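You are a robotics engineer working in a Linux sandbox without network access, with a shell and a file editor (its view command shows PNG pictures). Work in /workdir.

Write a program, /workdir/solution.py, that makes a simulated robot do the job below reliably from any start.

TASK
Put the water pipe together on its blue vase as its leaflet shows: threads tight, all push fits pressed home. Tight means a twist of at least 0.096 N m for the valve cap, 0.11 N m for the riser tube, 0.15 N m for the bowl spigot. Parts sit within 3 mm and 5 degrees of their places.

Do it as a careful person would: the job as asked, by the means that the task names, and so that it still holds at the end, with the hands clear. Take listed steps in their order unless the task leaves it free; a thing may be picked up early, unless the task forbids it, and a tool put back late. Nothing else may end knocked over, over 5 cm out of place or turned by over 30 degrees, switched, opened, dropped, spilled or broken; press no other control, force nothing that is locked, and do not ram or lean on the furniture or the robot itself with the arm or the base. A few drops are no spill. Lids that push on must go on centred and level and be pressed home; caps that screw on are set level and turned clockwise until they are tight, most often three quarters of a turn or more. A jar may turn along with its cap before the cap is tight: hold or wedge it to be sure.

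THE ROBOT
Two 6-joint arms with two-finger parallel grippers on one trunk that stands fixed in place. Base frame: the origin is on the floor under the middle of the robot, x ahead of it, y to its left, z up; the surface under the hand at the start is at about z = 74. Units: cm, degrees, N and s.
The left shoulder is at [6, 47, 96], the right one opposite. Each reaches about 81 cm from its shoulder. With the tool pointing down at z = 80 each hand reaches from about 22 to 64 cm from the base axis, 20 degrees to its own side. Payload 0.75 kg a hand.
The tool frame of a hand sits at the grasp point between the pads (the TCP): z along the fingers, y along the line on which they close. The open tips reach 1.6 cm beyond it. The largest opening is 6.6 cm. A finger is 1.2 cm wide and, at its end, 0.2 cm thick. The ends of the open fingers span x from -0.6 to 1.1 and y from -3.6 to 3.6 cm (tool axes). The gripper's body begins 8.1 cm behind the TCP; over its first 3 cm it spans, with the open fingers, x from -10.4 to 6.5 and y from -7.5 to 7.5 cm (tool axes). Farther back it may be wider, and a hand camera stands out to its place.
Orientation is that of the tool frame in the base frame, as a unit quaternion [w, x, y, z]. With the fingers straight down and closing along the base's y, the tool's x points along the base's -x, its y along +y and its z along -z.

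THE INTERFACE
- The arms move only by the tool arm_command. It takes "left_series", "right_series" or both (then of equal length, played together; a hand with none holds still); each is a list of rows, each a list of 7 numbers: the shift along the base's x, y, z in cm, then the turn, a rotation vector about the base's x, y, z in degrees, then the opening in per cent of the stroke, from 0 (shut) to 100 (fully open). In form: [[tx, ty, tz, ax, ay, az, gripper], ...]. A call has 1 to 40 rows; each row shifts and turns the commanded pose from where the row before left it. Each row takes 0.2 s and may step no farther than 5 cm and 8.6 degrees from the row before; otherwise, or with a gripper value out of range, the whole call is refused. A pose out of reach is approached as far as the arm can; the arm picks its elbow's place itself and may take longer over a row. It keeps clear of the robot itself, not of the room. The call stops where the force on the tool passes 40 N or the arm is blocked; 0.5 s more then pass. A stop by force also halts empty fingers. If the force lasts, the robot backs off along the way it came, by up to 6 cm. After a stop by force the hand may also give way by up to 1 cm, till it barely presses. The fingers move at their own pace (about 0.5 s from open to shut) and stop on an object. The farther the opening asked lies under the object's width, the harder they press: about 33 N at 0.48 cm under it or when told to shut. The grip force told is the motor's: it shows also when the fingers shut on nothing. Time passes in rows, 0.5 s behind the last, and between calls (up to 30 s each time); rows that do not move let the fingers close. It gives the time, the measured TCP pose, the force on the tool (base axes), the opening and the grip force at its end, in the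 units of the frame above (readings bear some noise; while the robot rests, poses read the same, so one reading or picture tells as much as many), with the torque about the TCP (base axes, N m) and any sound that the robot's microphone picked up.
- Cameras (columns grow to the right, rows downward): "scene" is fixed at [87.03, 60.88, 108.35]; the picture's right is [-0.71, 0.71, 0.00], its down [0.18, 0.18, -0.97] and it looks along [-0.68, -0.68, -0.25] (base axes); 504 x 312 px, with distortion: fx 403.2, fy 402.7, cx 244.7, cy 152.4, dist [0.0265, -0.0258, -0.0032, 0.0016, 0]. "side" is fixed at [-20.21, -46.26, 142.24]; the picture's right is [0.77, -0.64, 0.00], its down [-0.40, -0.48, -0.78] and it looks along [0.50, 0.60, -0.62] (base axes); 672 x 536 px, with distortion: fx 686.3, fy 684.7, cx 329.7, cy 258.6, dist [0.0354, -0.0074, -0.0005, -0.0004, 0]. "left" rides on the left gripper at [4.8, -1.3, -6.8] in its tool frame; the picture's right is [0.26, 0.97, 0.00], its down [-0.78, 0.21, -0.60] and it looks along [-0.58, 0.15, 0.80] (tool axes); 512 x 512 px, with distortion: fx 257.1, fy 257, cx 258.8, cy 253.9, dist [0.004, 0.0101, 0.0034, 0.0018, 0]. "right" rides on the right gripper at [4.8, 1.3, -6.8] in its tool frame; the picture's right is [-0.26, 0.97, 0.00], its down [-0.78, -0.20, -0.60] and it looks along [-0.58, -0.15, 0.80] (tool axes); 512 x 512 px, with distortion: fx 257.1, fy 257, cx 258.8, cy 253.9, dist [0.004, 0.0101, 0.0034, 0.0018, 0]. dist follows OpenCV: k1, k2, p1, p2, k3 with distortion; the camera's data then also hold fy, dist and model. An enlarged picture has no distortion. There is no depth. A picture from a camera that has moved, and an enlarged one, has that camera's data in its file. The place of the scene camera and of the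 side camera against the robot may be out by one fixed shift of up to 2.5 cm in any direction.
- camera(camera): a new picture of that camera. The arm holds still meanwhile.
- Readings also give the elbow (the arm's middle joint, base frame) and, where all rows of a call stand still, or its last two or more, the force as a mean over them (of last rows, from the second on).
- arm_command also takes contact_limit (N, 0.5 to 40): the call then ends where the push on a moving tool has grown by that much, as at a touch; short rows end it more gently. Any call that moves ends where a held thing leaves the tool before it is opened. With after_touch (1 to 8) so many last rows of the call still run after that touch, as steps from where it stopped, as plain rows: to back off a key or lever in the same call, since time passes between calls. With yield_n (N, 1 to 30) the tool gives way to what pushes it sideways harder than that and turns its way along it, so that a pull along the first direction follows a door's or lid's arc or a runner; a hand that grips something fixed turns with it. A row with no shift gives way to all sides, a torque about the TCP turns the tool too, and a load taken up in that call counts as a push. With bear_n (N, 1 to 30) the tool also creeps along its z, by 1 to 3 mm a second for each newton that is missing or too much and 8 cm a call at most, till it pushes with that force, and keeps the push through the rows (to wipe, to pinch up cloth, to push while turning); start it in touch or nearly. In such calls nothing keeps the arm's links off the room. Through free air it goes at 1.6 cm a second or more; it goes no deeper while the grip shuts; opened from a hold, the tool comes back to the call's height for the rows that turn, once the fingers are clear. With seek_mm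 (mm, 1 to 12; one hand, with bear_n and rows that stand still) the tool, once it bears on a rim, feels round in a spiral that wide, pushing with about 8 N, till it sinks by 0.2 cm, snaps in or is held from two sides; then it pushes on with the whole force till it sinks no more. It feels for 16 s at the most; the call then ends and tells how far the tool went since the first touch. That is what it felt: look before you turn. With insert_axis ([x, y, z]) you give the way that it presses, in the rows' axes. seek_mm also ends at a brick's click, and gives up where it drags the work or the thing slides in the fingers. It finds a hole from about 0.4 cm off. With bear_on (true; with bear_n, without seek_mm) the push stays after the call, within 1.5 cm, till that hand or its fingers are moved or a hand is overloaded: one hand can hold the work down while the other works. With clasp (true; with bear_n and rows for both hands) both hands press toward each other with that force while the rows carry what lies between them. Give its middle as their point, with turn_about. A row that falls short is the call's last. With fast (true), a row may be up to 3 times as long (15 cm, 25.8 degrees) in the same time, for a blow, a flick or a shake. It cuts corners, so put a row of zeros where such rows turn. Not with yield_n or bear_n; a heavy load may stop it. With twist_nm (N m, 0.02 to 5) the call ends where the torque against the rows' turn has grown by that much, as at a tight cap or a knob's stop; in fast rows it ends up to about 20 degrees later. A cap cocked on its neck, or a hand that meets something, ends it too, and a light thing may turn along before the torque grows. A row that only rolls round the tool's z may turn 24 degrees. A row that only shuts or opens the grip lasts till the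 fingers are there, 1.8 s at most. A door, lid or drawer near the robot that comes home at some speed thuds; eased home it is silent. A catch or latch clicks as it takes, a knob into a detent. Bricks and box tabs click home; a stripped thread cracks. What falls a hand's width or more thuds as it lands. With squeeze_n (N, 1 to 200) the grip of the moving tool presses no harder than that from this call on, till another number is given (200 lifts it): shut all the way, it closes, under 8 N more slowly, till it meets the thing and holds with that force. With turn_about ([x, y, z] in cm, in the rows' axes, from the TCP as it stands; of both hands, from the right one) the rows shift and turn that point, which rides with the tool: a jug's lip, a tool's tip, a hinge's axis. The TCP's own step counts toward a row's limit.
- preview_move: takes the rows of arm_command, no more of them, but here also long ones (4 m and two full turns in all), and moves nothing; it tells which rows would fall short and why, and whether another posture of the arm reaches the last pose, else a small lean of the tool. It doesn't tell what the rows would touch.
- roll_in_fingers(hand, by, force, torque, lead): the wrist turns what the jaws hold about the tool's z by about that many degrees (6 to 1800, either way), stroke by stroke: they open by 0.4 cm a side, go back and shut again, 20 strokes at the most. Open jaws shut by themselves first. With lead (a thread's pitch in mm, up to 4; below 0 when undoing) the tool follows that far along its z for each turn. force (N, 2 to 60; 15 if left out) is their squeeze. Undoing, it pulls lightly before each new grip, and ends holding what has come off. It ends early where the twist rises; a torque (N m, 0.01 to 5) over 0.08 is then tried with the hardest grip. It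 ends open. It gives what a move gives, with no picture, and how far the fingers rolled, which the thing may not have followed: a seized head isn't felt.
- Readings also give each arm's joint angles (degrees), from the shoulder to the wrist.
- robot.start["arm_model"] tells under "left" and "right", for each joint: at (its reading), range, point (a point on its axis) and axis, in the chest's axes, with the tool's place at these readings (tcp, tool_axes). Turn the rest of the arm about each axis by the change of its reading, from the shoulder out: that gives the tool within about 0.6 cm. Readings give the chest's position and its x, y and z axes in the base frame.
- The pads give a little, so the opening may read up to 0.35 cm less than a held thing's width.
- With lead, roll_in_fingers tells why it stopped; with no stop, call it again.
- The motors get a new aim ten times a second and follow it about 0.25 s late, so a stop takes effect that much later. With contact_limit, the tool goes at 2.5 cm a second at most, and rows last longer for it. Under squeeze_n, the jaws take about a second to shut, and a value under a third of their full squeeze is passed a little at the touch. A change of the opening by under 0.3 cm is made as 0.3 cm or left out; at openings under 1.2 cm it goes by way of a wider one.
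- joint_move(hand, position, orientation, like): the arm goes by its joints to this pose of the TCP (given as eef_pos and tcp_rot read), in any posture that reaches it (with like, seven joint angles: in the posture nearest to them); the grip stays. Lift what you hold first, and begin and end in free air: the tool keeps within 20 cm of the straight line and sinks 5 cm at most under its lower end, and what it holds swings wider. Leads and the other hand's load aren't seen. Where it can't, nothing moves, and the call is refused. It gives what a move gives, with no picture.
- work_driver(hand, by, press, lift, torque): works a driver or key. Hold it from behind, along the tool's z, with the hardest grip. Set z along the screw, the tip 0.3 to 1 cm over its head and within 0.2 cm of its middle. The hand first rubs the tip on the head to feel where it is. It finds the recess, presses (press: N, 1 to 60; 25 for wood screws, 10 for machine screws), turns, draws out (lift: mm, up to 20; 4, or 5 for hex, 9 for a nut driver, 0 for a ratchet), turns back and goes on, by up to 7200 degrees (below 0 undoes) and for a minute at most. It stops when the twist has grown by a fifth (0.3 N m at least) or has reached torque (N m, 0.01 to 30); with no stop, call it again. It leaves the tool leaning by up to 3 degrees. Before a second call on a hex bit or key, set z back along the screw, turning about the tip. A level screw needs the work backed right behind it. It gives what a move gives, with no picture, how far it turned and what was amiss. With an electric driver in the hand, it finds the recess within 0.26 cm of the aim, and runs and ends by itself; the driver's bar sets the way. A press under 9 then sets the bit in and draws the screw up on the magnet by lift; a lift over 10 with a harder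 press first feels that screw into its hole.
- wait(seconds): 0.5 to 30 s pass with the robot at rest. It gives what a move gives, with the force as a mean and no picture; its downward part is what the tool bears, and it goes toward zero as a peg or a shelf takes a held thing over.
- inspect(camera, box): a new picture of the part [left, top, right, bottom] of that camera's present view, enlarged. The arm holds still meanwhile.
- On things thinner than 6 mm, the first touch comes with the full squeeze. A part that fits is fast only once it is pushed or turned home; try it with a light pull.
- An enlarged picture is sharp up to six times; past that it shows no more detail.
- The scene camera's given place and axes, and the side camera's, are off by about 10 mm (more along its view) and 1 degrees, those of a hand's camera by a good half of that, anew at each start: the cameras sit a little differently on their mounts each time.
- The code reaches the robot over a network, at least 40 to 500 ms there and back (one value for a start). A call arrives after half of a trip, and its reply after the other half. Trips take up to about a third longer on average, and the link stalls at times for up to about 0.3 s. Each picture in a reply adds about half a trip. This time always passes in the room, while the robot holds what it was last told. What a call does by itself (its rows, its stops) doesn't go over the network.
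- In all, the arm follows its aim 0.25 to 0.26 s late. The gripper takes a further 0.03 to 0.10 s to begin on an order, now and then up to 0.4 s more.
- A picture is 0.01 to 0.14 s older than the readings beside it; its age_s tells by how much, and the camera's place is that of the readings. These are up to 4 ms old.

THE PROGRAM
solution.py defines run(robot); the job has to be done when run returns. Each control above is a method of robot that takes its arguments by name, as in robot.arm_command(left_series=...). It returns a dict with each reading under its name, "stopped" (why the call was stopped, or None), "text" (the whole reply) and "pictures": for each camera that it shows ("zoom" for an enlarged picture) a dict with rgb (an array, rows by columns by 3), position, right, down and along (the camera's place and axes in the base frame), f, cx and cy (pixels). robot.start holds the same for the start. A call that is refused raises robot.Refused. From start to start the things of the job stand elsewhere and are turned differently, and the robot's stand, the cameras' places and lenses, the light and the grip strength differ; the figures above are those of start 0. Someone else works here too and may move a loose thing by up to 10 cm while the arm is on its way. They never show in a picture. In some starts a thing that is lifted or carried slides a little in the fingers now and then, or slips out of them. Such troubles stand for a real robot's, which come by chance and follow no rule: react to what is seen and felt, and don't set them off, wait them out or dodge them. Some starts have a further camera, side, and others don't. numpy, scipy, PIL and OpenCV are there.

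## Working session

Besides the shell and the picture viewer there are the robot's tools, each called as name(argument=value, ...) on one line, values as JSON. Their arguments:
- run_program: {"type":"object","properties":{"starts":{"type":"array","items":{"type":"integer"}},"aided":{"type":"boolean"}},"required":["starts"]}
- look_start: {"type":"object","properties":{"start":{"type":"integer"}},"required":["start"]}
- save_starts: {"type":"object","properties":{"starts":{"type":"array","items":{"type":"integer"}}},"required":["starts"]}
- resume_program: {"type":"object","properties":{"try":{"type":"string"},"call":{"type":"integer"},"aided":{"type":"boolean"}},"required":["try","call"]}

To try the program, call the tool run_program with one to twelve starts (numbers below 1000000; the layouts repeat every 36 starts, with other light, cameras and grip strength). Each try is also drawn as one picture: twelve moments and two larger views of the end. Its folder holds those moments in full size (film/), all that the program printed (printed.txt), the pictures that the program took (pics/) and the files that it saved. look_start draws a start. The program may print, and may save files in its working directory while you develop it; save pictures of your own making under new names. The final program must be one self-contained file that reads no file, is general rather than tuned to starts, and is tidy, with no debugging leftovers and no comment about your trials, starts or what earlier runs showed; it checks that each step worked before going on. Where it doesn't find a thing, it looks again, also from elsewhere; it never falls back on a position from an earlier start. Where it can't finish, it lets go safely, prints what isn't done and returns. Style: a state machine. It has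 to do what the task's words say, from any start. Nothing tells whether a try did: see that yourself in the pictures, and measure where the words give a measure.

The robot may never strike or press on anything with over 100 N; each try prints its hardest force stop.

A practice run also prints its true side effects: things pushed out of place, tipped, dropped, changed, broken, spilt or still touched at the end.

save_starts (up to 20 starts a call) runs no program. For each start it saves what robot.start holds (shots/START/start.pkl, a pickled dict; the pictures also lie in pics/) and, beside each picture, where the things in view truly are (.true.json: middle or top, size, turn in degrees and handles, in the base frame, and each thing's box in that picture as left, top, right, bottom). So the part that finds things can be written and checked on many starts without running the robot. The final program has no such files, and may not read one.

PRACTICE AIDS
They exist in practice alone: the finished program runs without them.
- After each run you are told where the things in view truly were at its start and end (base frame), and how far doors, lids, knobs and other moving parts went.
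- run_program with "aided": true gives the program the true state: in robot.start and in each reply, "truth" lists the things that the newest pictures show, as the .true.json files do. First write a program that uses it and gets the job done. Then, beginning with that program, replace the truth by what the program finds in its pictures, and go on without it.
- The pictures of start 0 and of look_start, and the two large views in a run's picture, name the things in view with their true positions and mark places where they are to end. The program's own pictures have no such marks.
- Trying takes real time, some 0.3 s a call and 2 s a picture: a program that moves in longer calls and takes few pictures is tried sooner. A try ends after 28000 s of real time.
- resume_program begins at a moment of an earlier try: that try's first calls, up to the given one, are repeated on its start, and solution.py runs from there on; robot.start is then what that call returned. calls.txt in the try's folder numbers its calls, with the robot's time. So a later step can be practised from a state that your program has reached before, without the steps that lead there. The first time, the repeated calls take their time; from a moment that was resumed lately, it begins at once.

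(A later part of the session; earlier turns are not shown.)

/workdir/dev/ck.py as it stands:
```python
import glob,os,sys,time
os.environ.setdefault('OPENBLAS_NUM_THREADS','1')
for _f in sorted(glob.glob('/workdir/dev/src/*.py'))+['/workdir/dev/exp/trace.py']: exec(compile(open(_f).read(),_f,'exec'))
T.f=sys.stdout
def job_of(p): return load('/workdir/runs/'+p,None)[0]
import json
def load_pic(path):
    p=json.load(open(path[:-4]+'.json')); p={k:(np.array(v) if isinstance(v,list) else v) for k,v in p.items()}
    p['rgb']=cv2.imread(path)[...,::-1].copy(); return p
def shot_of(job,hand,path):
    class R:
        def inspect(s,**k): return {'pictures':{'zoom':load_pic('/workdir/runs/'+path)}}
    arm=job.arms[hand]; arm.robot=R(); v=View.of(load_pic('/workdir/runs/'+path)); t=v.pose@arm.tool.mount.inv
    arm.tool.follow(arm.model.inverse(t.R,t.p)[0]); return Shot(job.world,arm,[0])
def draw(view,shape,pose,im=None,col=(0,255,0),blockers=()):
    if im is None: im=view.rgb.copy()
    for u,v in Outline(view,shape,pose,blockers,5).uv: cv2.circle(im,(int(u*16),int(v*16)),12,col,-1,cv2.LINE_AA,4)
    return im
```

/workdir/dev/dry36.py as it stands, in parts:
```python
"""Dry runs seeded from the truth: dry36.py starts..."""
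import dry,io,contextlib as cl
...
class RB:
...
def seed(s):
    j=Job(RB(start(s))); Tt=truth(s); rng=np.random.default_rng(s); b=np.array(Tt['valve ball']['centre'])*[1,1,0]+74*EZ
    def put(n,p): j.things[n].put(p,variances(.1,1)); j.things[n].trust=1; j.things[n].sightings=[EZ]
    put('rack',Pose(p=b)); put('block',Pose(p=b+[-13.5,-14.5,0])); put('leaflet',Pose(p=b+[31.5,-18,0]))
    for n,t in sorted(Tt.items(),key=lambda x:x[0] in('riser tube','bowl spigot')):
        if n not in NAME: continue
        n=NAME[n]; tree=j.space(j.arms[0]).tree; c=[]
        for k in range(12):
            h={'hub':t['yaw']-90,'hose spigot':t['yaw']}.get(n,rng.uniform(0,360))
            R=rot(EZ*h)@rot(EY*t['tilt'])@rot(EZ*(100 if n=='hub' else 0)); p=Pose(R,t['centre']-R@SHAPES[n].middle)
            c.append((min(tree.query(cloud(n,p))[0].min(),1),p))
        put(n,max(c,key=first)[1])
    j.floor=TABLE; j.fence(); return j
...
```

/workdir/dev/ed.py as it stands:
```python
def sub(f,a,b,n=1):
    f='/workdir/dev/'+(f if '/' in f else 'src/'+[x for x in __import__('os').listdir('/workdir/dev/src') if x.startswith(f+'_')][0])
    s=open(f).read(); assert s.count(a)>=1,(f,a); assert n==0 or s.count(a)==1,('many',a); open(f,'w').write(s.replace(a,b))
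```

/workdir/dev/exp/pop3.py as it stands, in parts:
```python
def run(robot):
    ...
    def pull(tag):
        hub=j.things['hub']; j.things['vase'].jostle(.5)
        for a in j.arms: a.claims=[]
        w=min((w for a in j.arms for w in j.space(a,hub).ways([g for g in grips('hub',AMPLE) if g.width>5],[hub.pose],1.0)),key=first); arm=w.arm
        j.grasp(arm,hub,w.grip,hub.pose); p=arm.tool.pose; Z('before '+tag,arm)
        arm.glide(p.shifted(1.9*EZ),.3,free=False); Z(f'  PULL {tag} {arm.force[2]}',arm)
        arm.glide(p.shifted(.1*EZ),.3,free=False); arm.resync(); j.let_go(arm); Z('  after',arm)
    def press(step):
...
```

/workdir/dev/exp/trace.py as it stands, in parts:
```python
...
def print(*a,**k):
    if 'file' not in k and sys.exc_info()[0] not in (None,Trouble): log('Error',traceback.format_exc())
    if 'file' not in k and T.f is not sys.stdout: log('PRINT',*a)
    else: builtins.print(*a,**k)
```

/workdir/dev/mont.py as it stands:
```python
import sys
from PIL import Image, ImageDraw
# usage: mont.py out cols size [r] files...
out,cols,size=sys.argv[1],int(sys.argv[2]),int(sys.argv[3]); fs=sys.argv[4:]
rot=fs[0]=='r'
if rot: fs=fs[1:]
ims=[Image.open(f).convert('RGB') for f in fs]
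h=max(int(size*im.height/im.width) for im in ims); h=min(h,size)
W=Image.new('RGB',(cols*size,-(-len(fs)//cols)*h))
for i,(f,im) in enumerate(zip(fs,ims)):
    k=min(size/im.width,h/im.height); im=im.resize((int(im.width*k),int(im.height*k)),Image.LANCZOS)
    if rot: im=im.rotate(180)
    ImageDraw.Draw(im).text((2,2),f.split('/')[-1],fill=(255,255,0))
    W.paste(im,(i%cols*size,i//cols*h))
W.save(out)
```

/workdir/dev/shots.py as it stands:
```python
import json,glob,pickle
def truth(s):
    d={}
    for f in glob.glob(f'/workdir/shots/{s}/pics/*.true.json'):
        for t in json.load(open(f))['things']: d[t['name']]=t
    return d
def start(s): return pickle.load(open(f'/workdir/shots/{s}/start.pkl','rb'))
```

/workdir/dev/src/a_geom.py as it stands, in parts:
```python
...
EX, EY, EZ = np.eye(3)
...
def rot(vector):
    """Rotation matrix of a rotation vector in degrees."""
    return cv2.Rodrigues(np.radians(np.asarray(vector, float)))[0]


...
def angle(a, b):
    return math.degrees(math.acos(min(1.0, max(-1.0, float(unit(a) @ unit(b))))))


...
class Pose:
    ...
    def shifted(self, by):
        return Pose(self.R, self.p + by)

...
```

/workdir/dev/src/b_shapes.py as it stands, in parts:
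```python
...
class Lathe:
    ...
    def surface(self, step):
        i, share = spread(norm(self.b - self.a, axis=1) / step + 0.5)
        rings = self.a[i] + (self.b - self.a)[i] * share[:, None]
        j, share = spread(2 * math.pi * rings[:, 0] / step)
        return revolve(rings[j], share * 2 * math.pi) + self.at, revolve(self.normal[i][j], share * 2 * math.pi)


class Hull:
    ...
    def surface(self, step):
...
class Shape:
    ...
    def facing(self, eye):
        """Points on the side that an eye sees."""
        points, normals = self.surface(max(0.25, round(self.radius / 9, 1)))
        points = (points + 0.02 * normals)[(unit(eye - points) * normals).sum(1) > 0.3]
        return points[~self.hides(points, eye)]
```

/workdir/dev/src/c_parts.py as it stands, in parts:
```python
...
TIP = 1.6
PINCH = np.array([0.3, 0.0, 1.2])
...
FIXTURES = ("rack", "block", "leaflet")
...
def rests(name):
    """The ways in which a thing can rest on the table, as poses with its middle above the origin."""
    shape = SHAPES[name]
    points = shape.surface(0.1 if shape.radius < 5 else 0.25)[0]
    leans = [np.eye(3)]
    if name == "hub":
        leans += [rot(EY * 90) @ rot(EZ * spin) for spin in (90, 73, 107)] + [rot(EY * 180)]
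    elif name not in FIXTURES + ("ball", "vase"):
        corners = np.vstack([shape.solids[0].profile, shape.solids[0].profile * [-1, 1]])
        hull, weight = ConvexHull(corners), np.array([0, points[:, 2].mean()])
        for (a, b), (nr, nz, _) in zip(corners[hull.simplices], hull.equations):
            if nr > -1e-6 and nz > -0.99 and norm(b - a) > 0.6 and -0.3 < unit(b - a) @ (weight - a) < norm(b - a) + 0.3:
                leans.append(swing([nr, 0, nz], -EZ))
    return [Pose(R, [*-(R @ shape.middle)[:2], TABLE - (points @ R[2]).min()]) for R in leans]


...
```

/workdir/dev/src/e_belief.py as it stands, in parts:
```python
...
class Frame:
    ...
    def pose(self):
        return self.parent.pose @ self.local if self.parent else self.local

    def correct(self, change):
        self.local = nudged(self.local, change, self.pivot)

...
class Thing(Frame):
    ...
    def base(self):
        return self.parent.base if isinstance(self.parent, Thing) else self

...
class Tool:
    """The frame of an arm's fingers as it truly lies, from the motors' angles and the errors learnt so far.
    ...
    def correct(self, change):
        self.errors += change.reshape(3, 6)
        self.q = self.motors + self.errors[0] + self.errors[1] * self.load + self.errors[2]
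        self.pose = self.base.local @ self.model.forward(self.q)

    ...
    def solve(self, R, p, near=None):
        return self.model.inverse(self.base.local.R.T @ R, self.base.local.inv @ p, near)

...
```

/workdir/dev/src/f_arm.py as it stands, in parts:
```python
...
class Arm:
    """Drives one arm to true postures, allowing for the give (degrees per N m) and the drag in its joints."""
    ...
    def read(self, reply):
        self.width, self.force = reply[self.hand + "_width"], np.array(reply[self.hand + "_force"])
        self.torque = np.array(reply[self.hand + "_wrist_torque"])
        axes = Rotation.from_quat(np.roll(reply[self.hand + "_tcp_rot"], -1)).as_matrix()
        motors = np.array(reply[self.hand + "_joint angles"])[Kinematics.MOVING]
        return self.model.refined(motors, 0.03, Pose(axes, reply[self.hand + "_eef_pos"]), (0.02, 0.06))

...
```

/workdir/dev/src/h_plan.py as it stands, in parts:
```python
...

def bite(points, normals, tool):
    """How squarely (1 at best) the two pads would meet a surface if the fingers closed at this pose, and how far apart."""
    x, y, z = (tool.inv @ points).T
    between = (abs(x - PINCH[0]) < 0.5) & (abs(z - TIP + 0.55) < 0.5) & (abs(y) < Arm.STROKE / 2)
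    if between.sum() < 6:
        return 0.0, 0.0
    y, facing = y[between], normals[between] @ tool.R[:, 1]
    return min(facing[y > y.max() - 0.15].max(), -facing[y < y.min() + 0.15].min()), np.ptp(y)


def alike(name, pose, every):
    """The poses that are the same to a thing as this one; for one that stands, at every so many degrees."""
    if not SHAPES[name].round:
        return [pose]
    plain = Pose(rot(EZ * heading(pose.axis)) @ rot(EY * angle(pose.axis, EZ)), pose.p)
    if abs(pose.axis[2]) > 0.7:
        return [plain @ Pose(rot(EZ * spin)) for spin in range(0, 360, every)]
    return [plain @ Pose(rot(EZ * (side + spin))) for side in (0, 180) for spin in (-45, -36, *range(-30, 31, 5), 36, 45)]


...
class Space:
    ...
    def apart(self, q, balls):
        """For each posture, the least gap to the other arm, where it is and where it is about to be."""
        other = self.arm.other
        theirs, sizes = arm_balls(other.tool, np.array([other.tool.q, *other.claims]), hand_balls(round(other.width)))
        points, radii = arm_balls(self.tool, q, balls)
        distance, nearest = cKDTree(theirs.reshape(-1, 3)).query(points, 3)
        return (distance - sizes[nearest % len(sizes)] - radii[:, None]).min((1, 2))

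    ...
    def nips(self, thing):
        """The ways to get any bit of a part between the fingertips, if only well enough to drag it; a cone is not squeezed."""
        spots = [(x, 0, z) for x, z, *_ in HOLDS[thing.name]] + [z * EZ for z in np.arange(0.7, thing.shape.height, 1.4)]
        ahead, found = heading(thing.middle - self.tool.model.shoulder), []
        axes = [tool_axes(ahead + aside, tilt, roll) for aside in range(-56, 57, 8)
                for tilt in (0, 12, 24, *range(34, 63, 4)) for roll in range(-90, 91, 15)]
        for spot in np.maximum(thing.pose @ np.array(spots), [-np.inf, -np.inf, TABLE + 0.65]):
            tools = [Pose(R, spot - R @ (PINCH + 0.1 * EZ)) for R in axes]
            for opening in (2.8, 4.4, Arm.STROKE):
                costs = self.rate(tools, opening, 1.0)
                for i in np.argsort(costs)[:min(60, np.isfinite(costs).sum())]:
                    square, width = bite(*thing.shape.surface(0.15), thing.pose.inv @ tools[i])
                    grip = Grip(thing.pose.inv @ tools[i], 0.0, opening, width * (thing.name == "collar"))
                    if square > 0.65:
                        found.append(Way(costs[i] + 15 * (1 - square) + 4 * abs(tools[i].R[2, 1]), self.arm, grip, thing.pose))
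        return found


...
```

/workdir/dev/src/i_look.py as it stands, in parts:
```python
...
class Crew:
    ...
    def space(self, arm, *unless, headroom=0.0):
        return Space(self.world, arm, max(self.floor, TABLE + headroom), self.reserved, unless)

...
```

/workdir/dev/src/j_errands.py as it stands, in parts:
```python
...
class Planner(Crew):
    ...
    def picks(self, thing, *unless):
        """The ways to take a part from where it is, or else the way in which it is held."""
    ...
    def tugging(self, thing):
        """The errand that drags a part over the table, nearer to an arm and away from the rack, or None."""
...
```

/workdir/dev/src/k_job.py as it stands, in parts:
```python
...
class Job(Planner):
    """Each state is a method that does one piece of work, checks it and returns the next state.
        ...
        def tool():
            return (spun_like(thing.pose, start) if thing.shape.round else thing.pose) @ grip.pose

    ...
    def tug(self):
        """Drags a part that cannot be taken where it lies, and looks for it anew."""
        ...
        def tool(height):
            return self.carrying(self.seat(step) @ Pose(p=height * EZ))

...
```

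```bash
cd /workdir/dev; grep -h "out of reach\|STOP\|{'" ../runs/04[01]_*/log.txt ../runs/038*/log.txt | grep -v "EXP\|heard" | sed 's/.*w [0-9.]* [0-9.]* //; s/miss.*//; s/[0-9.]\+/N/g; s/left\|right/H/g' | sort | uniq -c | sort -rn | cut -c1-260; grep -h "out of reach" ../runs/04[01]_*/log.txt ../runs/038*/log.txt | grep -v "can't take" | cut -c1-330 | head -30
```

```text
     23  {'H hand out of reach, approached as far as the arm can': "row N (row N: the arm can't take that pose from this posture; short by N cm and N degrees)"}
     13  {'H hand out of reach, approached as far as the arm can': 'row N (row N: joint N at its end (N is at the shoulder); short by N cm and N degrees)'} 
      2  {'H hand out of reach, approached as far as the arm can': 'row N (row N: joint N at its end (N is at the shoulder); short by N cm and N degrees)'}
1229    . arm_ r 5  [ 34.59 -14.63  97.27] F [-0.7 -0.6 -1.4] Mz -0.06 w 3.57 0.0  {'right hand out of reach, approached as far as the arm can': 'row 2 (row 2: joint 6 at its end (1 is at the shoulder); short by 0.6 cm and 1.0 degrees)'} miss [-1.8 -0.1 -2.9]
1267    . arm_ r 4  [ 34.97 -14.41  97.79] F [4.9 5.1 1.5] Mz -0.01 w 3.6 0.0  {'right hand out of reach, approached as far as the arm can': 'row 1 (row 1: joint 6 at its end (1 is at the shoulder); short by 0.6 cm and 2.0 degrees)'} miss [3.5 1.5 3.2]
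382    . arm_ r 11  [ 44.02 -17.23  90.24] F [ 1.4 -0.5  1.8] Mz -0.1 w 3.45 0.0  {'right hand out of reach, approached as far as the arm can': 'row 8 (row 8: joint 6 at its end (1 is at the shoulder); short by 0.3 cm and 3.0 degrees)'} miss [ 0.7 -0.4  0.2]
413    . arm_ r 6  [ 44.02 -17.23  90.9 ] F [-6.8 -3.6 -0.2] Mz -0.07 w 3.45 0.0  {'right hand out of reach, approached as far as the arm can': 'row 5 (row 5: joint 6 at its end (1 is at the shoulder); short by 0.1 cm and 3.0 degrees)'}
415    . arm_ r 6  [ 44.07 -17.27  89.82] F [ 2.1  2.  -2.6] Mz -0.02 w 3.45 0.0  {'right hand out of reach, approached as far as the arm can': 'row 3 (row 3: joint 6 at its end (1 is at the shoulder); short by 0.3 cm and 3.0 degrees)'} miss [ 0.3  0.5 -3.5]
416    . arm_ r 4  [ 44.2  -17.28  89.83] F [ 7.9  4.7 -0.5] Mz -0.05 w 3.45 0.0  {'right hand out of reach, approached as far as the arm can': 'row 1 (row 1: joint 6 at its end (1 is at the shoulder); short by 0.3 cm and 3.0 degrees)'} miss [ 1.6  0.5 -3. ]
417    . arm_ r 4  [ 44.06 -17.1   89.92] F [ 6.5  4.4 -0.7] Mz -0.05 w 3.45 0.0  {'right hand out of reach, approached as far as the arm can': 'row 1 (row 1: joint 6 at its end (1 is at the shoulder); short by 0.3 cm and 3.0 degrees)'} miss [ 0.2  2.1 -2.1]
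418    . arm_ r 4  [ 43.95 -17.09  89.93] F [ 5.3  3.5 -1.6] Mz 0.0 w 3.45 0.0  {'right hand out of reach, approached as far as the arm can': 'row 1 (row 1: joint 6 at its end (1 is at the shoulder); short by 0.3 cm and 3.0 degrees)'} miss [-0.9  2.2 -2.2]
419    . arm_ r 4  [ 43.81 -17.08  90.12] F [ 2.3  2.8 -1.8] Mz -0.05 w 3.45 0.1  {'right hand out of reach, approached as far as the arm can': 'row 1 (row 1: joint 6 at its end (1 is at the shoulder); short by 0.4 cm and 3.0 degrees)'} miss [-2.2  2.6 -0.2]
451    . arm_ r 6  [ 43.95 -17.54  90.28] F [-3.4 -2.6 -0.4] Mz -0.06 w 3.48 0.0  {'right hand out of reach, approached as far as the arm can': 'row 5 (row 5: joint 6 at its end (1 is at the shoulder); short by 0.1 cm and 3.0 degrees)'}
453    . arm_ r 6  [ 43.75 -17.27  89.37] F [ 0.3  0.7 -3.1] Mz -0.01 w 3.48 0.1  {'right hand out of reach, approached as far as the arm can': 'row 3 (row 3: joint 6 at its end (1 is at the shoulder); short by 0.7 cm and 3.0 degrees)'} miss [-3.1  0.8 -6.4]
454    . arm_ r 4  [ 43.76 -17.27  89.53] F [ 0.9  1.3 -3. ] Mz -0.1 w 3.48 0.2  {'right hand out of reach, approached as far as the arm can': 'row 1 (row 1: joint 6 at its end (1 is at the shoulder); short by 0.6 cm and 3.0 degrees)'} miss [-2.9  1.  -4.9]
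455    . arm_ r 4  [ 43.92 -17.28  89.8 ] F [ 2.   2.2 -2.7] Mz -0.04 w 3.48 0.1  {'right hand out of reach, approached as far as the arm can': 'row 1 (row 1: joint 6 at its end (1 is at the shoulder); short by 0.6 cm and 3.0 degrees)'} miss [-1.2  0.8 -2.2]
456    . arm_ r 4  [ 43.88 -17.27  89.88] F [-1.5 -1.2 -3.5] Mz 0.03 w 3.48 0.1  {'right hand out of reach, approached as far as the arm can': 'row 1 (row 1: joint 6 at its end (1 is at the shoulder); short by 0.3 cm and 3.0 degrees)'} miss [-1.7  0.8 -1.4]
468    . arm_ r 4  [ 44.11 -17.29  89.75] F [ 4.9  3.8 -1.4] Mz -0.04 w 3.48 0.1  {'right hand out of reach, approached as far as the arm can': 'row 1 (row 1: joint 6 at its end (1 is at the shoulder); short by 0.3 cm and 3.0 degrees)'} miss [ 0.2  0.4 -1.9]
```

```bash
cd /workdir/dev; cat > /tmp/e.py <<'E'
from ed import sub
sub('j','''            order = np.argsort([arm.model.side * arm.tool.solve(tool.R, tool.p)[0][5] for tool in tools])
''','''            rolls = [arm.model.side * arm.tool.solve(tool.R, tool.p)[0][5] for tool in tools]
            order = [i for i in np.argsort(rolls) if abs(rolls[i]) < 168]
''')
E
python3 -c "exec(open('/tmp/e.py').read())"; sed -n 50,161p src/e_belief.py
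```

```text
    @property
    def pose(self):
        return self.parent.pose @ self.local if self.parent else self.local

    def correct(self, change):
        self.local = nudged(self.local, change, self.pivot)

    def slopes(self, point):
        """How a point on this frame shifts, and how the frame turns, with each unknown."""
        slopes = self.parent.slopes(point) if self.parent else np.zeros((6, len(self.belief.doubt)))
        axes = self.parent.pose.R if self.parent else np.eye(3)
        own = twice(axes)
        own[:3, 3:] = np.radians(cross(axes.T, point - self.pose @ self.pivot)).T
        slopes[:, self.index] += own
        return slopes

    def put(self, pose, doubt, parent=None):
        self.parent, self.local = parent, parent.pose.inv @ pose if parent else pose
        self.loosen(doubt, keep=0.0)

    def loosen(self, doubt, keep=1.0):
        self.belief.loosen(self.index, doubt, keep)


class Thing(Frame):
    def __init__(self, belief, name):
        self.name, self.shape = name, SHAPES[name]
        self.trust, self.sightings = 0.0, []
        super().__init__(belief, None, Pose(), variances(5, 20), self.shape.middle)

    @property
    def known(self):
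        return bool(self.trust > 0 and self.base.trust > 0)

    @property
    def middle(self):
        return self.pose @ self.pivot

    @property
    def base(self):
        return self.parent.base if isinstance(self.parent, Thing) else self

    def jostle(self, share=1.0):
        """Allows for a shift of the thing: on the table or in its seat, or sliding and pivoting between fingers."""
        if isinstance(self.parent, Tool):
            self.loosen_about(PINCH, share ** 2 * variances([0.25, 0.08, 0.25], [7, 8, 4]))
        elif self.name == "vase":
            self.loosen(share ** 2 * variances([0.4, 0.4, 0.01], [0.05, 0.05, 5.0]))
        else:
            self.loosen(share ** 2 * variances(0.4, 5.0))

    def loosen_about(self, point, doubt):
        lever = np.eye(6)
        lever[:3, 3:] = np.radians(cross(np.eye(3), self.local @ self.pivot - point)).T
        self.loosen(lever @ doubt @ lever.T)


class Tool:
    """The frame of an arm's fingers as it truly lies, from the motors' angles and the errors learnt so far.

    The errors are the base's place and, for each joint, a zero offset, a sag per N m and a play that
    changes with posture.
    """

    OFFSET = np.array([1.2, 1.2, 1.2, 2.5, 2.5, 2.5])
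    SAG = np.array([0.0, 0.12, 0.25, 0.6, 0.6, 0.0])
    PLAY = np.array([0.05, 0.05, 0.06, 0.12, 0.12, 0.15])

    def __init__(self, belief, model, motors, mount):
        self.belief, self.model, self.mount = belief, model, mount
        self.base = Frame(belief, None, Pose(), variances([1.0, 1.0, 0.4], [0.5, 0.5, 0.05]), model.shoulder)
        self.errors = np.zeros((3, 6))
        self.index = belief.enrol(self, np.diag(np.r_[self.OFFSET, self.SAG, self.PLAY] ** 2))
        self.camera = Frame(belief, self, mount, variances(0.45, 0.4))
        self.motors = motors
        self.follow(motors)

    def follow(self, motors):
        keep = math.exp(-norm((motors - self.motors) * [1, 1, 1, 0.5, 0.5, 0.2]) / 25)
        self.motors, self.load = motors, self.model.weights(motors)
        self.shake(keep)

    def relax(self, share):
        self.belief.loosen(self.index, share * np.diag(np.r_[self.OFFSET, self.SAG, np.zeros(6)] ** 2))

    def shake(self, keep):
        self.errors[2] *= keep
        self.belief.loosen(slice(self.index.stop - 6, self.index.stop), np.diag(self.PLAY ** 2 * (1 - keep ** 2)), keep)
        self.correct(np.zeros(18))

    def correct(self, change):
        self.errors += change.reshape(3, 6)
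        self.q = self.motors + self.errors[0] + self.errors[1] * self.load + self.errors[2]
        self.pose = self.base.local @ self.model.forward(self.q)

    def motors_for(self, q):
        return q - self.errors[0] - self.errors[1] * self.model.weights(q - self.errors[0]) - self.errors[2]

    def jacobian(self, q, point):
        return twice(self.base.local.R) @ self.model.jacobian(q, self.base.local.inv @ point)

    def slopes(self, point):
        slopes, joints = self.base.slopes(point), self.jacobian(self.q, point)
        slopes[:, self.index] = np.hstack([joints, joints * self.load, joints])
        return slopes

    def solve(self, R, p, near=None):
        return self.model.inverse(self.base.local.R.T @ R, self.base.local.inv @ p, near)

    def at(self, q):
        return self.base.local @ self.model.forward(q)
```

```bash
cd /workdir/dev; python3 - <<'E'
p='dry36.py'; s=open(p).read()
s=s.replace("j=Job(RB(start(s))); Tt=truth(s);","j=Job(RB(start(s%36))); Tt=truth(s%36);")
s=s.replace("    def put(n,p): j.things[n].put(p,","""    k=s>35
    for a in j.arms:
        a.tool.base.local=a.tool.base.local.shifted(k*rng.normal(0,[.9,.9,.2])); a.tool.errors[0]=k*rng.normal(0,.7*Tool.OFFSET); a.tool.correct(np.zeros(18))
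    def put(n,p):
      p=p.shifted(k*rng.normal(0,[.1,.1,.04])*(3 if n in FIXTURES else 1)); j.things[n].put(p,""")
open(p,'w').write(s)
E
grep -n "def put" -A2 dry36.py; (./d36 $(seq 36 71) > /tmp/d1.txt 2>&1 &); sleep 5; W=200 ./rg 038_start19 225 300 | cut -c1-190 | grep -v "^[0-9]* Z" | grep -v "^[0-9]* [lr] [0-9]" | head -70
```

```text
13:    def put(n,p):
14-      p=p.shifted(k*rng.normal(0,[.1,.1,.04])*(3 if n in FIXTURES else 1)); j.things[n].put(p,variances(.1,1)); j.things[n].trust=1; j.things[n].sightings=[EZ]
15-    put('rack',Pose(p=b)); put('block',Pose(p=b+[-13.5,-14.5,0])); put('leaflet',Pose(p=b+[31.5,-18,0]))
226 pipe vas63 [42.38 -13.1] 45 [43.2 -11.7 79.3] -83.0 t0
226 l white seal ok 0.87 0.77 1 [42.44 -13.11 85.56] t2.0 loc [0.57 -1.88 3.44] TRUE [43.3 -11.6 85.6] t2
228 pipe vas48!18 [42.53 -13.08] 45 [43.4 -11.5 79.5] -82.0 t3
228 l white seal ok 0.87 0.76 7 [42.67 -12.77 85.5] t6.1 loc [0.53 -2.07 3.2] TRUE [43.5 -11.3 85.5] t6
231 MOVED white seal 0.31
231 pipe vas49 [42.52 -13.03] 45 [43.4 -11.6 79.2] -82.0 t0
231 l white seal ok 0.88 0.82 8 [42.5 -13.1 84.27] t0.1 loc [-0.06 -0.02 9.02] TRUE [43.4 -11.6 84.3] t0
231 STATE choose white seal 385s cpu 147 231M
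231 STATE fasten white seal 385s cpu 147 231M
231 STATE press white seal 385s cpu 147 231M
234 pipe vas60 [42.38 -12.85] 46 [43.4 -11.6 79.2] -82.0 t0
234 r white seal ok 0.71 1.0 2 [42.38 -12.86 84.29] t0.3 loc [-0.01 -0.01 9.04] TRUE [43.4 -11.6 84.3] t0
243 STATE confirm white seal 416s cpu 148 231M
245 CONFIRM white seal False 0.14 0.3 0
247 pipe vas56 [42.51 -13.03] 46 [43.4 -11.6 79.2] -82.0 t0
247 l white seal ok 0.77 0.81 0 [42.52 -13.05 84.22] t0.6 loc [-0. -0.03 8.97] TRUE [43.4 -11.6 84.2] t0
248 pipe vas58 [42.53 -13.08] 46 [43.4 -11.6 79.2] -82.0 t0
248 l white seal ok 0.82 0.81 0 [42.54 -13.08 84.21] t0.6 loc [0. -0.02 8.96] TRUE [43.4 -11.6 84.2] t0
248 CONFIRM white seal True 0.06 0.65 0
248 STATE choose hub 424s cpu 150 231M
248 ERRAND left hub 25.38 fit [4.66 9.74] tilts 38.0 38.0
248 STATE tug hub 424s cpu 168 231M
250 l hub ok 0.62 1.0 0 [65.74 5.96 76.63] t90.1 TRUE [65.7 8.3 76.6] t90
252 l hub ok 0.6 0.99 0 [65.72 5.98 76.63] t89.9 TRUE [65.7 8.3 76.6] t90
266 r hub False 0.14 1.0 -1 [54.47 -0.52 76.63] t89.9 TRUE [64.7 11.4 79.2] t140
266 r hose spigot False 0.3 1.0 -1 [43.76 12.25 74.98] t90.1 TRUE [43.5 13.7 74.9] t90
268 r hub False 0.13 0.96 -1 [54.47 -0.52 76.63] t89.9 TRUE [64.7 11.4 79.2] t140
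268 r hose spigot False 0.3 1.0 -1 [43.78 12.22 74.91] t90.0 TRUE [43.5 13.7 74.9] t90
```

```bash
cd /workdir/dev; W=200 ./rg 038_start19 248 266 | cut -c1-190; python3 tv.py 038_start19:248 037_start27:200 2>&1 | tail -2; python3 - <<'E'
import sys; sys.path.insert(0,'/workdir/dev')
from shots import truth
for s in range(36):
    t=truth(s); h=t['water pipe hub']; r=t['riser tube']; print(s,h['centre'],h['tilt'],round(h['yaw']),'| riser',r['centre'],r['tilt'],'| ball',t['valve ball']['centre'][:2]) if h['centre'][0]>60 or r['centre'][0]>60 else 0
E
python3 mont.py /tmp/a.png 2 640 ../shots/19/pics/000_scene.png ../shots/27/pics/000_scene.png 2>&1 | tail -1; ls ../shots/19/pics ../shots/27/pics
```

```text
248 pipe vas58 [42.53 -13.08] 46 [43.4 -11.6 79.2] -82.0 t0
248 l white seal ok 0.82 0.81 0 [42.54 -13.08 84.21] t0.6 loc [0. -0.02 8.96] TRUE [43.4 -11.6 84.2] t0
248 CONFIRM white seal True 0.06 0.65 0
248 STATE choose hub 424s cpu 150 231M
248 ERRAND left hub 25.38 fit [4.66 9.74] tilts 38.0 38.0
248 STATE tug hub 424s cpu 168 231M
249 l 31 [56.28 8.51 82.64] F [-5.2 5.6 0.8] w 6.57 0.0 
250 l hub ok 0.62 1.0 0 [65.74 5.96 76.63] t90.1 TRUE [65.7 8.3 76.6] t90
251 l 7 [57.94 8.13 80.51] F [-7.5 6.4 1.9] w 6.57 0.1 miss [0.6 -1.8 1.5]
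252 l hub ok 0.6 0.99 0 [65.72 5.98 76.63] t89.9 TRUE [65.7 8.3 76.6] t90
253 l 5 [58.77 8.48 79.14] F [-7.1 6.6 2.2] w 6.57 0.0 miss [-0.6 2.1 0.2]
254 l 4 [59.2 8.18 78.55] F [-6.9 6.7 1.9] w 6.57 0.0 miss [-0. -0.9 -1.]
255 l 1 [59.27 8.02 78.64] F [-0.4 -0.5 1.9] w 2.93 31.0 
256 l 5 [59.19 8.24 78.85] F [4.6 -5.3 -6.4] w 2.89 29.7 miss [-0.8 1.7 -4.3]
257 l 27 [58.42 7.45 79.22] F [-6.4 7.3 1.9] w 0.0 22.1 STOP 5: the held thing left the tool miss [103.6 59.4 -0.7]
258 l 1 [58.44 7.55 79.2] F [-4.3 4.3 1.1] w 1.1 0.1 
259 l 7 [56.34 8. 80.94] F [7.7 -7.5 -3.9] w 1.1 0.0 miss [3.1 4.5 -14.7]
260 l 8 [56.27 8.04 84.07] F [2.1 -1.1 -4.4] w 1.1 0.1 miss [-0.7 -0.1 1.5]
261 l 32 [27.6 44.74 110.97] F [3.9 -0.9 1.6] w 1.1 0.0 
262 r 20 [46.84 -3.76 96.42] F [-4.9 -6.2 -0.1] w 6.57 0.0 
266 r hub False 0.14 1.0 -1 [54.47 -0.52 76.63] t89.9 TRUE [64.7 11.4 79.2] t140
266 r hose spigot False 0.3 1.0 -1 [43.76 12.25 74.98] t90.1 TRUE [43.5 13.7 74.9] t90
1 [61.5, 13.9, 76.6] 90 130 | riser [36.3, 12.0, 75.0] 99 | ball [48.5, 15.5]
3 [35.7, 11.6, 76.6] 90 -138 | riser [65.1, -2.6, 75.0] 99 | ball [48.5, 0.5]
10 [66.4, 4.6, 76.6] 90 152 | riser [61.3, 24.8, 75.0] 99 | ball [53.5, 20.5]
12 [57.8, 8.1, 76.6] 90 -131 | riser [61.1, -1.7, 75.0] 99 | ball [43.5, 15.5]
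19 [65.7, 8.3, 76.6] 90 -143 | riser [34.9, 19.4, 75.0] 99 | ball [48.5, 15.5]
27 [68.3, 6.3, 76.6] 90 -32 | riser [39.5, 3.6, 75.0] 99 | ball [48.5, 10.5]
29 [72.7, 20.2, 76.6] 90 -85 | riser [66.0, 18.9, 78.2] 0 | ball [53.5, 20.5]
../shots/19/pics:
000_left.json
000_left.png
000_left.true.json
000_right.json
000_right.png
000_right.true.json
000_scene.json
000_scene.png
000_scene.true.json
000_side.json
000_side.png
000_side.true.json

../shots/27/pics:
000_left.json
000_left.png
000_left.true.json
000_right.json
000_right.png
000_right.true.json
000_scene.json
000_scene.png
000_scene.true.json
000_side.json
000_side.png
000_side.true.json
```

View /tmp/t.png

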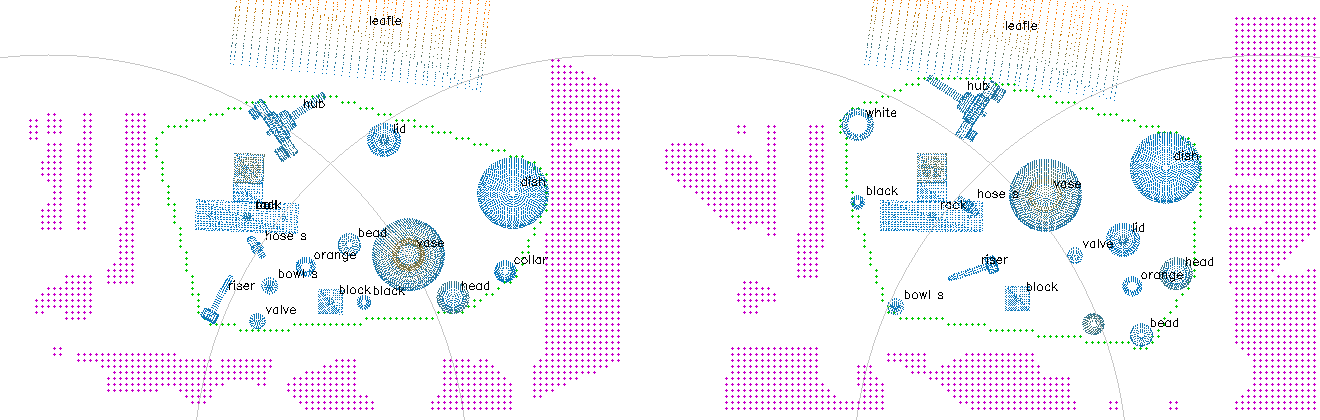

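```bash
cd /workdir/dev; cat > /tmp/e.py <<'E'
from ed import sub
sub('c','''for spin in (90, 73, 107)] + [rot(EY * 180)]''','''for spin in (90, 73, 107)] + [rot(EY * 180)]
        leans += [rot(EY * 138) @ rot(EZ * 90)]''')
s=open('src/h_plan.py').read()
a=s.index('def bite('); b=s.index('def alike(')
s=s[:a]+'''def bite(points, normals, tool):
    """How surely (1 at best) the pads would hold a surface if they closed at about this pose, and how far apart."""
    (x, y, z), facing = (tool.inv @ points).T, normals @ tool.R[:, 1]
    squares, widths = [], []
    for aside, deeper in ((0, 0), (0.3, 0), (-0.3, 0), (0, 0.25), (0, -0.25)):
        between = (abs(x - PINCH[0] - aside) < 0.45) & (abs(z - TIP + 0.55 - deeper) < 0.5) & (abs(y) < Arm.STROKE / 2)
        if between.sum() < 6:
            return 0.0, 0.0
        low, high = y[between].min(), y[between].max()
        squares.append(min(facing[between & (y > high - 0.1)].max(), -facing[between & (y < low + 0.1)].min()))
        widths.append(high - low)
    return min(squares) - np.ptp(widths) / 3, widths[0]


'''+s[b:]
open('src/h_plan.py','w').write(s)
sub('h','if square > 0.65:','if square > 0.4:')
sub('h','15 * (1 - square)','25 * (1 - square)')
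E
python3 -c "exec(open('/tmp/e.py').read())"; cat > /tmp/t.py <<'E'
import sys; sys.path.insert(0,'/workdir/dev')
from ck import *
for p,name in (('038_start19/ck_0248_choose.pkl','hub'),(sorted(glob.glob('/workdir/runs/037_start27/ck_*tug.pkl'))[0][14:],None),('041_start52/ck_0853_choose.pkl','collar')):
    j=job_of(p); th=j.things[name] if name else j.errand.thing; t0=time.process_time()
    print(p,th.name,th.middle,'picks',[(w.arm.hand,round(w.cost,1),(w.grip.pose@PINCH).round(1)) for w in sorted(j.picks(th),key=first)[:3]])
    for arm in j.arms:
        for n in sorted(j.space(arm).nips(th),key=first)[:8]:
            t=n.pose@n.grip.pose
            print(' ',arm.hand,round(n.cost,1),(n.grip.pose@PINCH).round(1),'y',n.grip.pose.R[:,1].round(1),'tilt',round(angle(t.axis,-EZ)),n.grip.opening,np.round(bite(*th.shape.surface(.15),n.grip.pose),2))
    e=j.tugging(th); print('  TUG',e and (e.arm.hand,e.cost,(e.grip.pose@PINCH).round(1),e.goal.p-e.start.p),time.process_time()-t0)
E
python3 /tmp/t.py; cat /tmp/a.txt | cut -c1-220
```

```text
Traceback (most recent call last):
  File "/tmp/t.py", line 3, in <module>
    for p,name in (('038_start19/ck_0248_choose.pkl','hub'),(sorted(glob.glob('/workdir/runs/037_start27/ck_*tug.pkl'))[0][14:],None),('041_start52/ck_0853_choose.pkl','collar')):
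                                                             ~~~~~~~~~~~~~~~~~~~~~~~~~~~~~~~~~~~~~~~~~~~~~~~~~~~~~~~~~~^^^
IndexError: list index out of range
```

```bash
cd /workdir/dev; cat /tmp/d1.txt | head -80; ps aux | grep -c dry36; wc -l src/*; cat /tmp/t.py
```

```text
4
   202 src/a_geom.py
   165 src/b_shapes.py
   108 src/c_parts.py
   263 src/d_vision.py
   161 src/e_belief.py
   154 src/f_arm.py
   334 src/g_sight.py
   375 src/h_plan.py
   244 src/i_look.py
   238 src/j_errands.py
   545 src/k_job.py
  2789 total
import sys; sys.path.insert(0,'/workdir/dev')
from ck import *
for p,name in (('038_start19/ck_0248_choose.pkl','hub'),(sorted(glob.glob('/workdir/runs/037_start27/ck_*tug.pkl'))[0][14:],None),('041_start52/ck_0853_choose.pkl','collar')):
    j=job_of(p); th=j.things[name] if name else j.errand.thing; t0=time.process_time()
    print(p,th.name,th.middle,'picks',[(w.arm.hand,round(w.cost,1),(w.grip.pose@PINCH).round(1)) for w in sorted(j.picks(th),key=first)[:3]])
    for arm in j.arms:
        for n in sorted(j.space(arm).nips(th),key=first)[:8]:
            t=n.pose@n.grip.pose
            print(' ',arm.hand,round(n.cost,1),(n.grip.pose@PINCH).round(1),'y',n.grip.pose.R[:,1].round(1),'tilt',round(angle(t.axis,-EZ)),n.grip.opening,np.round(bite(*th.shape.surface(.15),n.grip.pose),2))
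    e=j.tugging(th); print('  TUG',e and (e.arm.hand,e.cost,(e.grip.pose@PINCH).round(1),e.goal.p-e.start.p),time.process_time()-t0)
```

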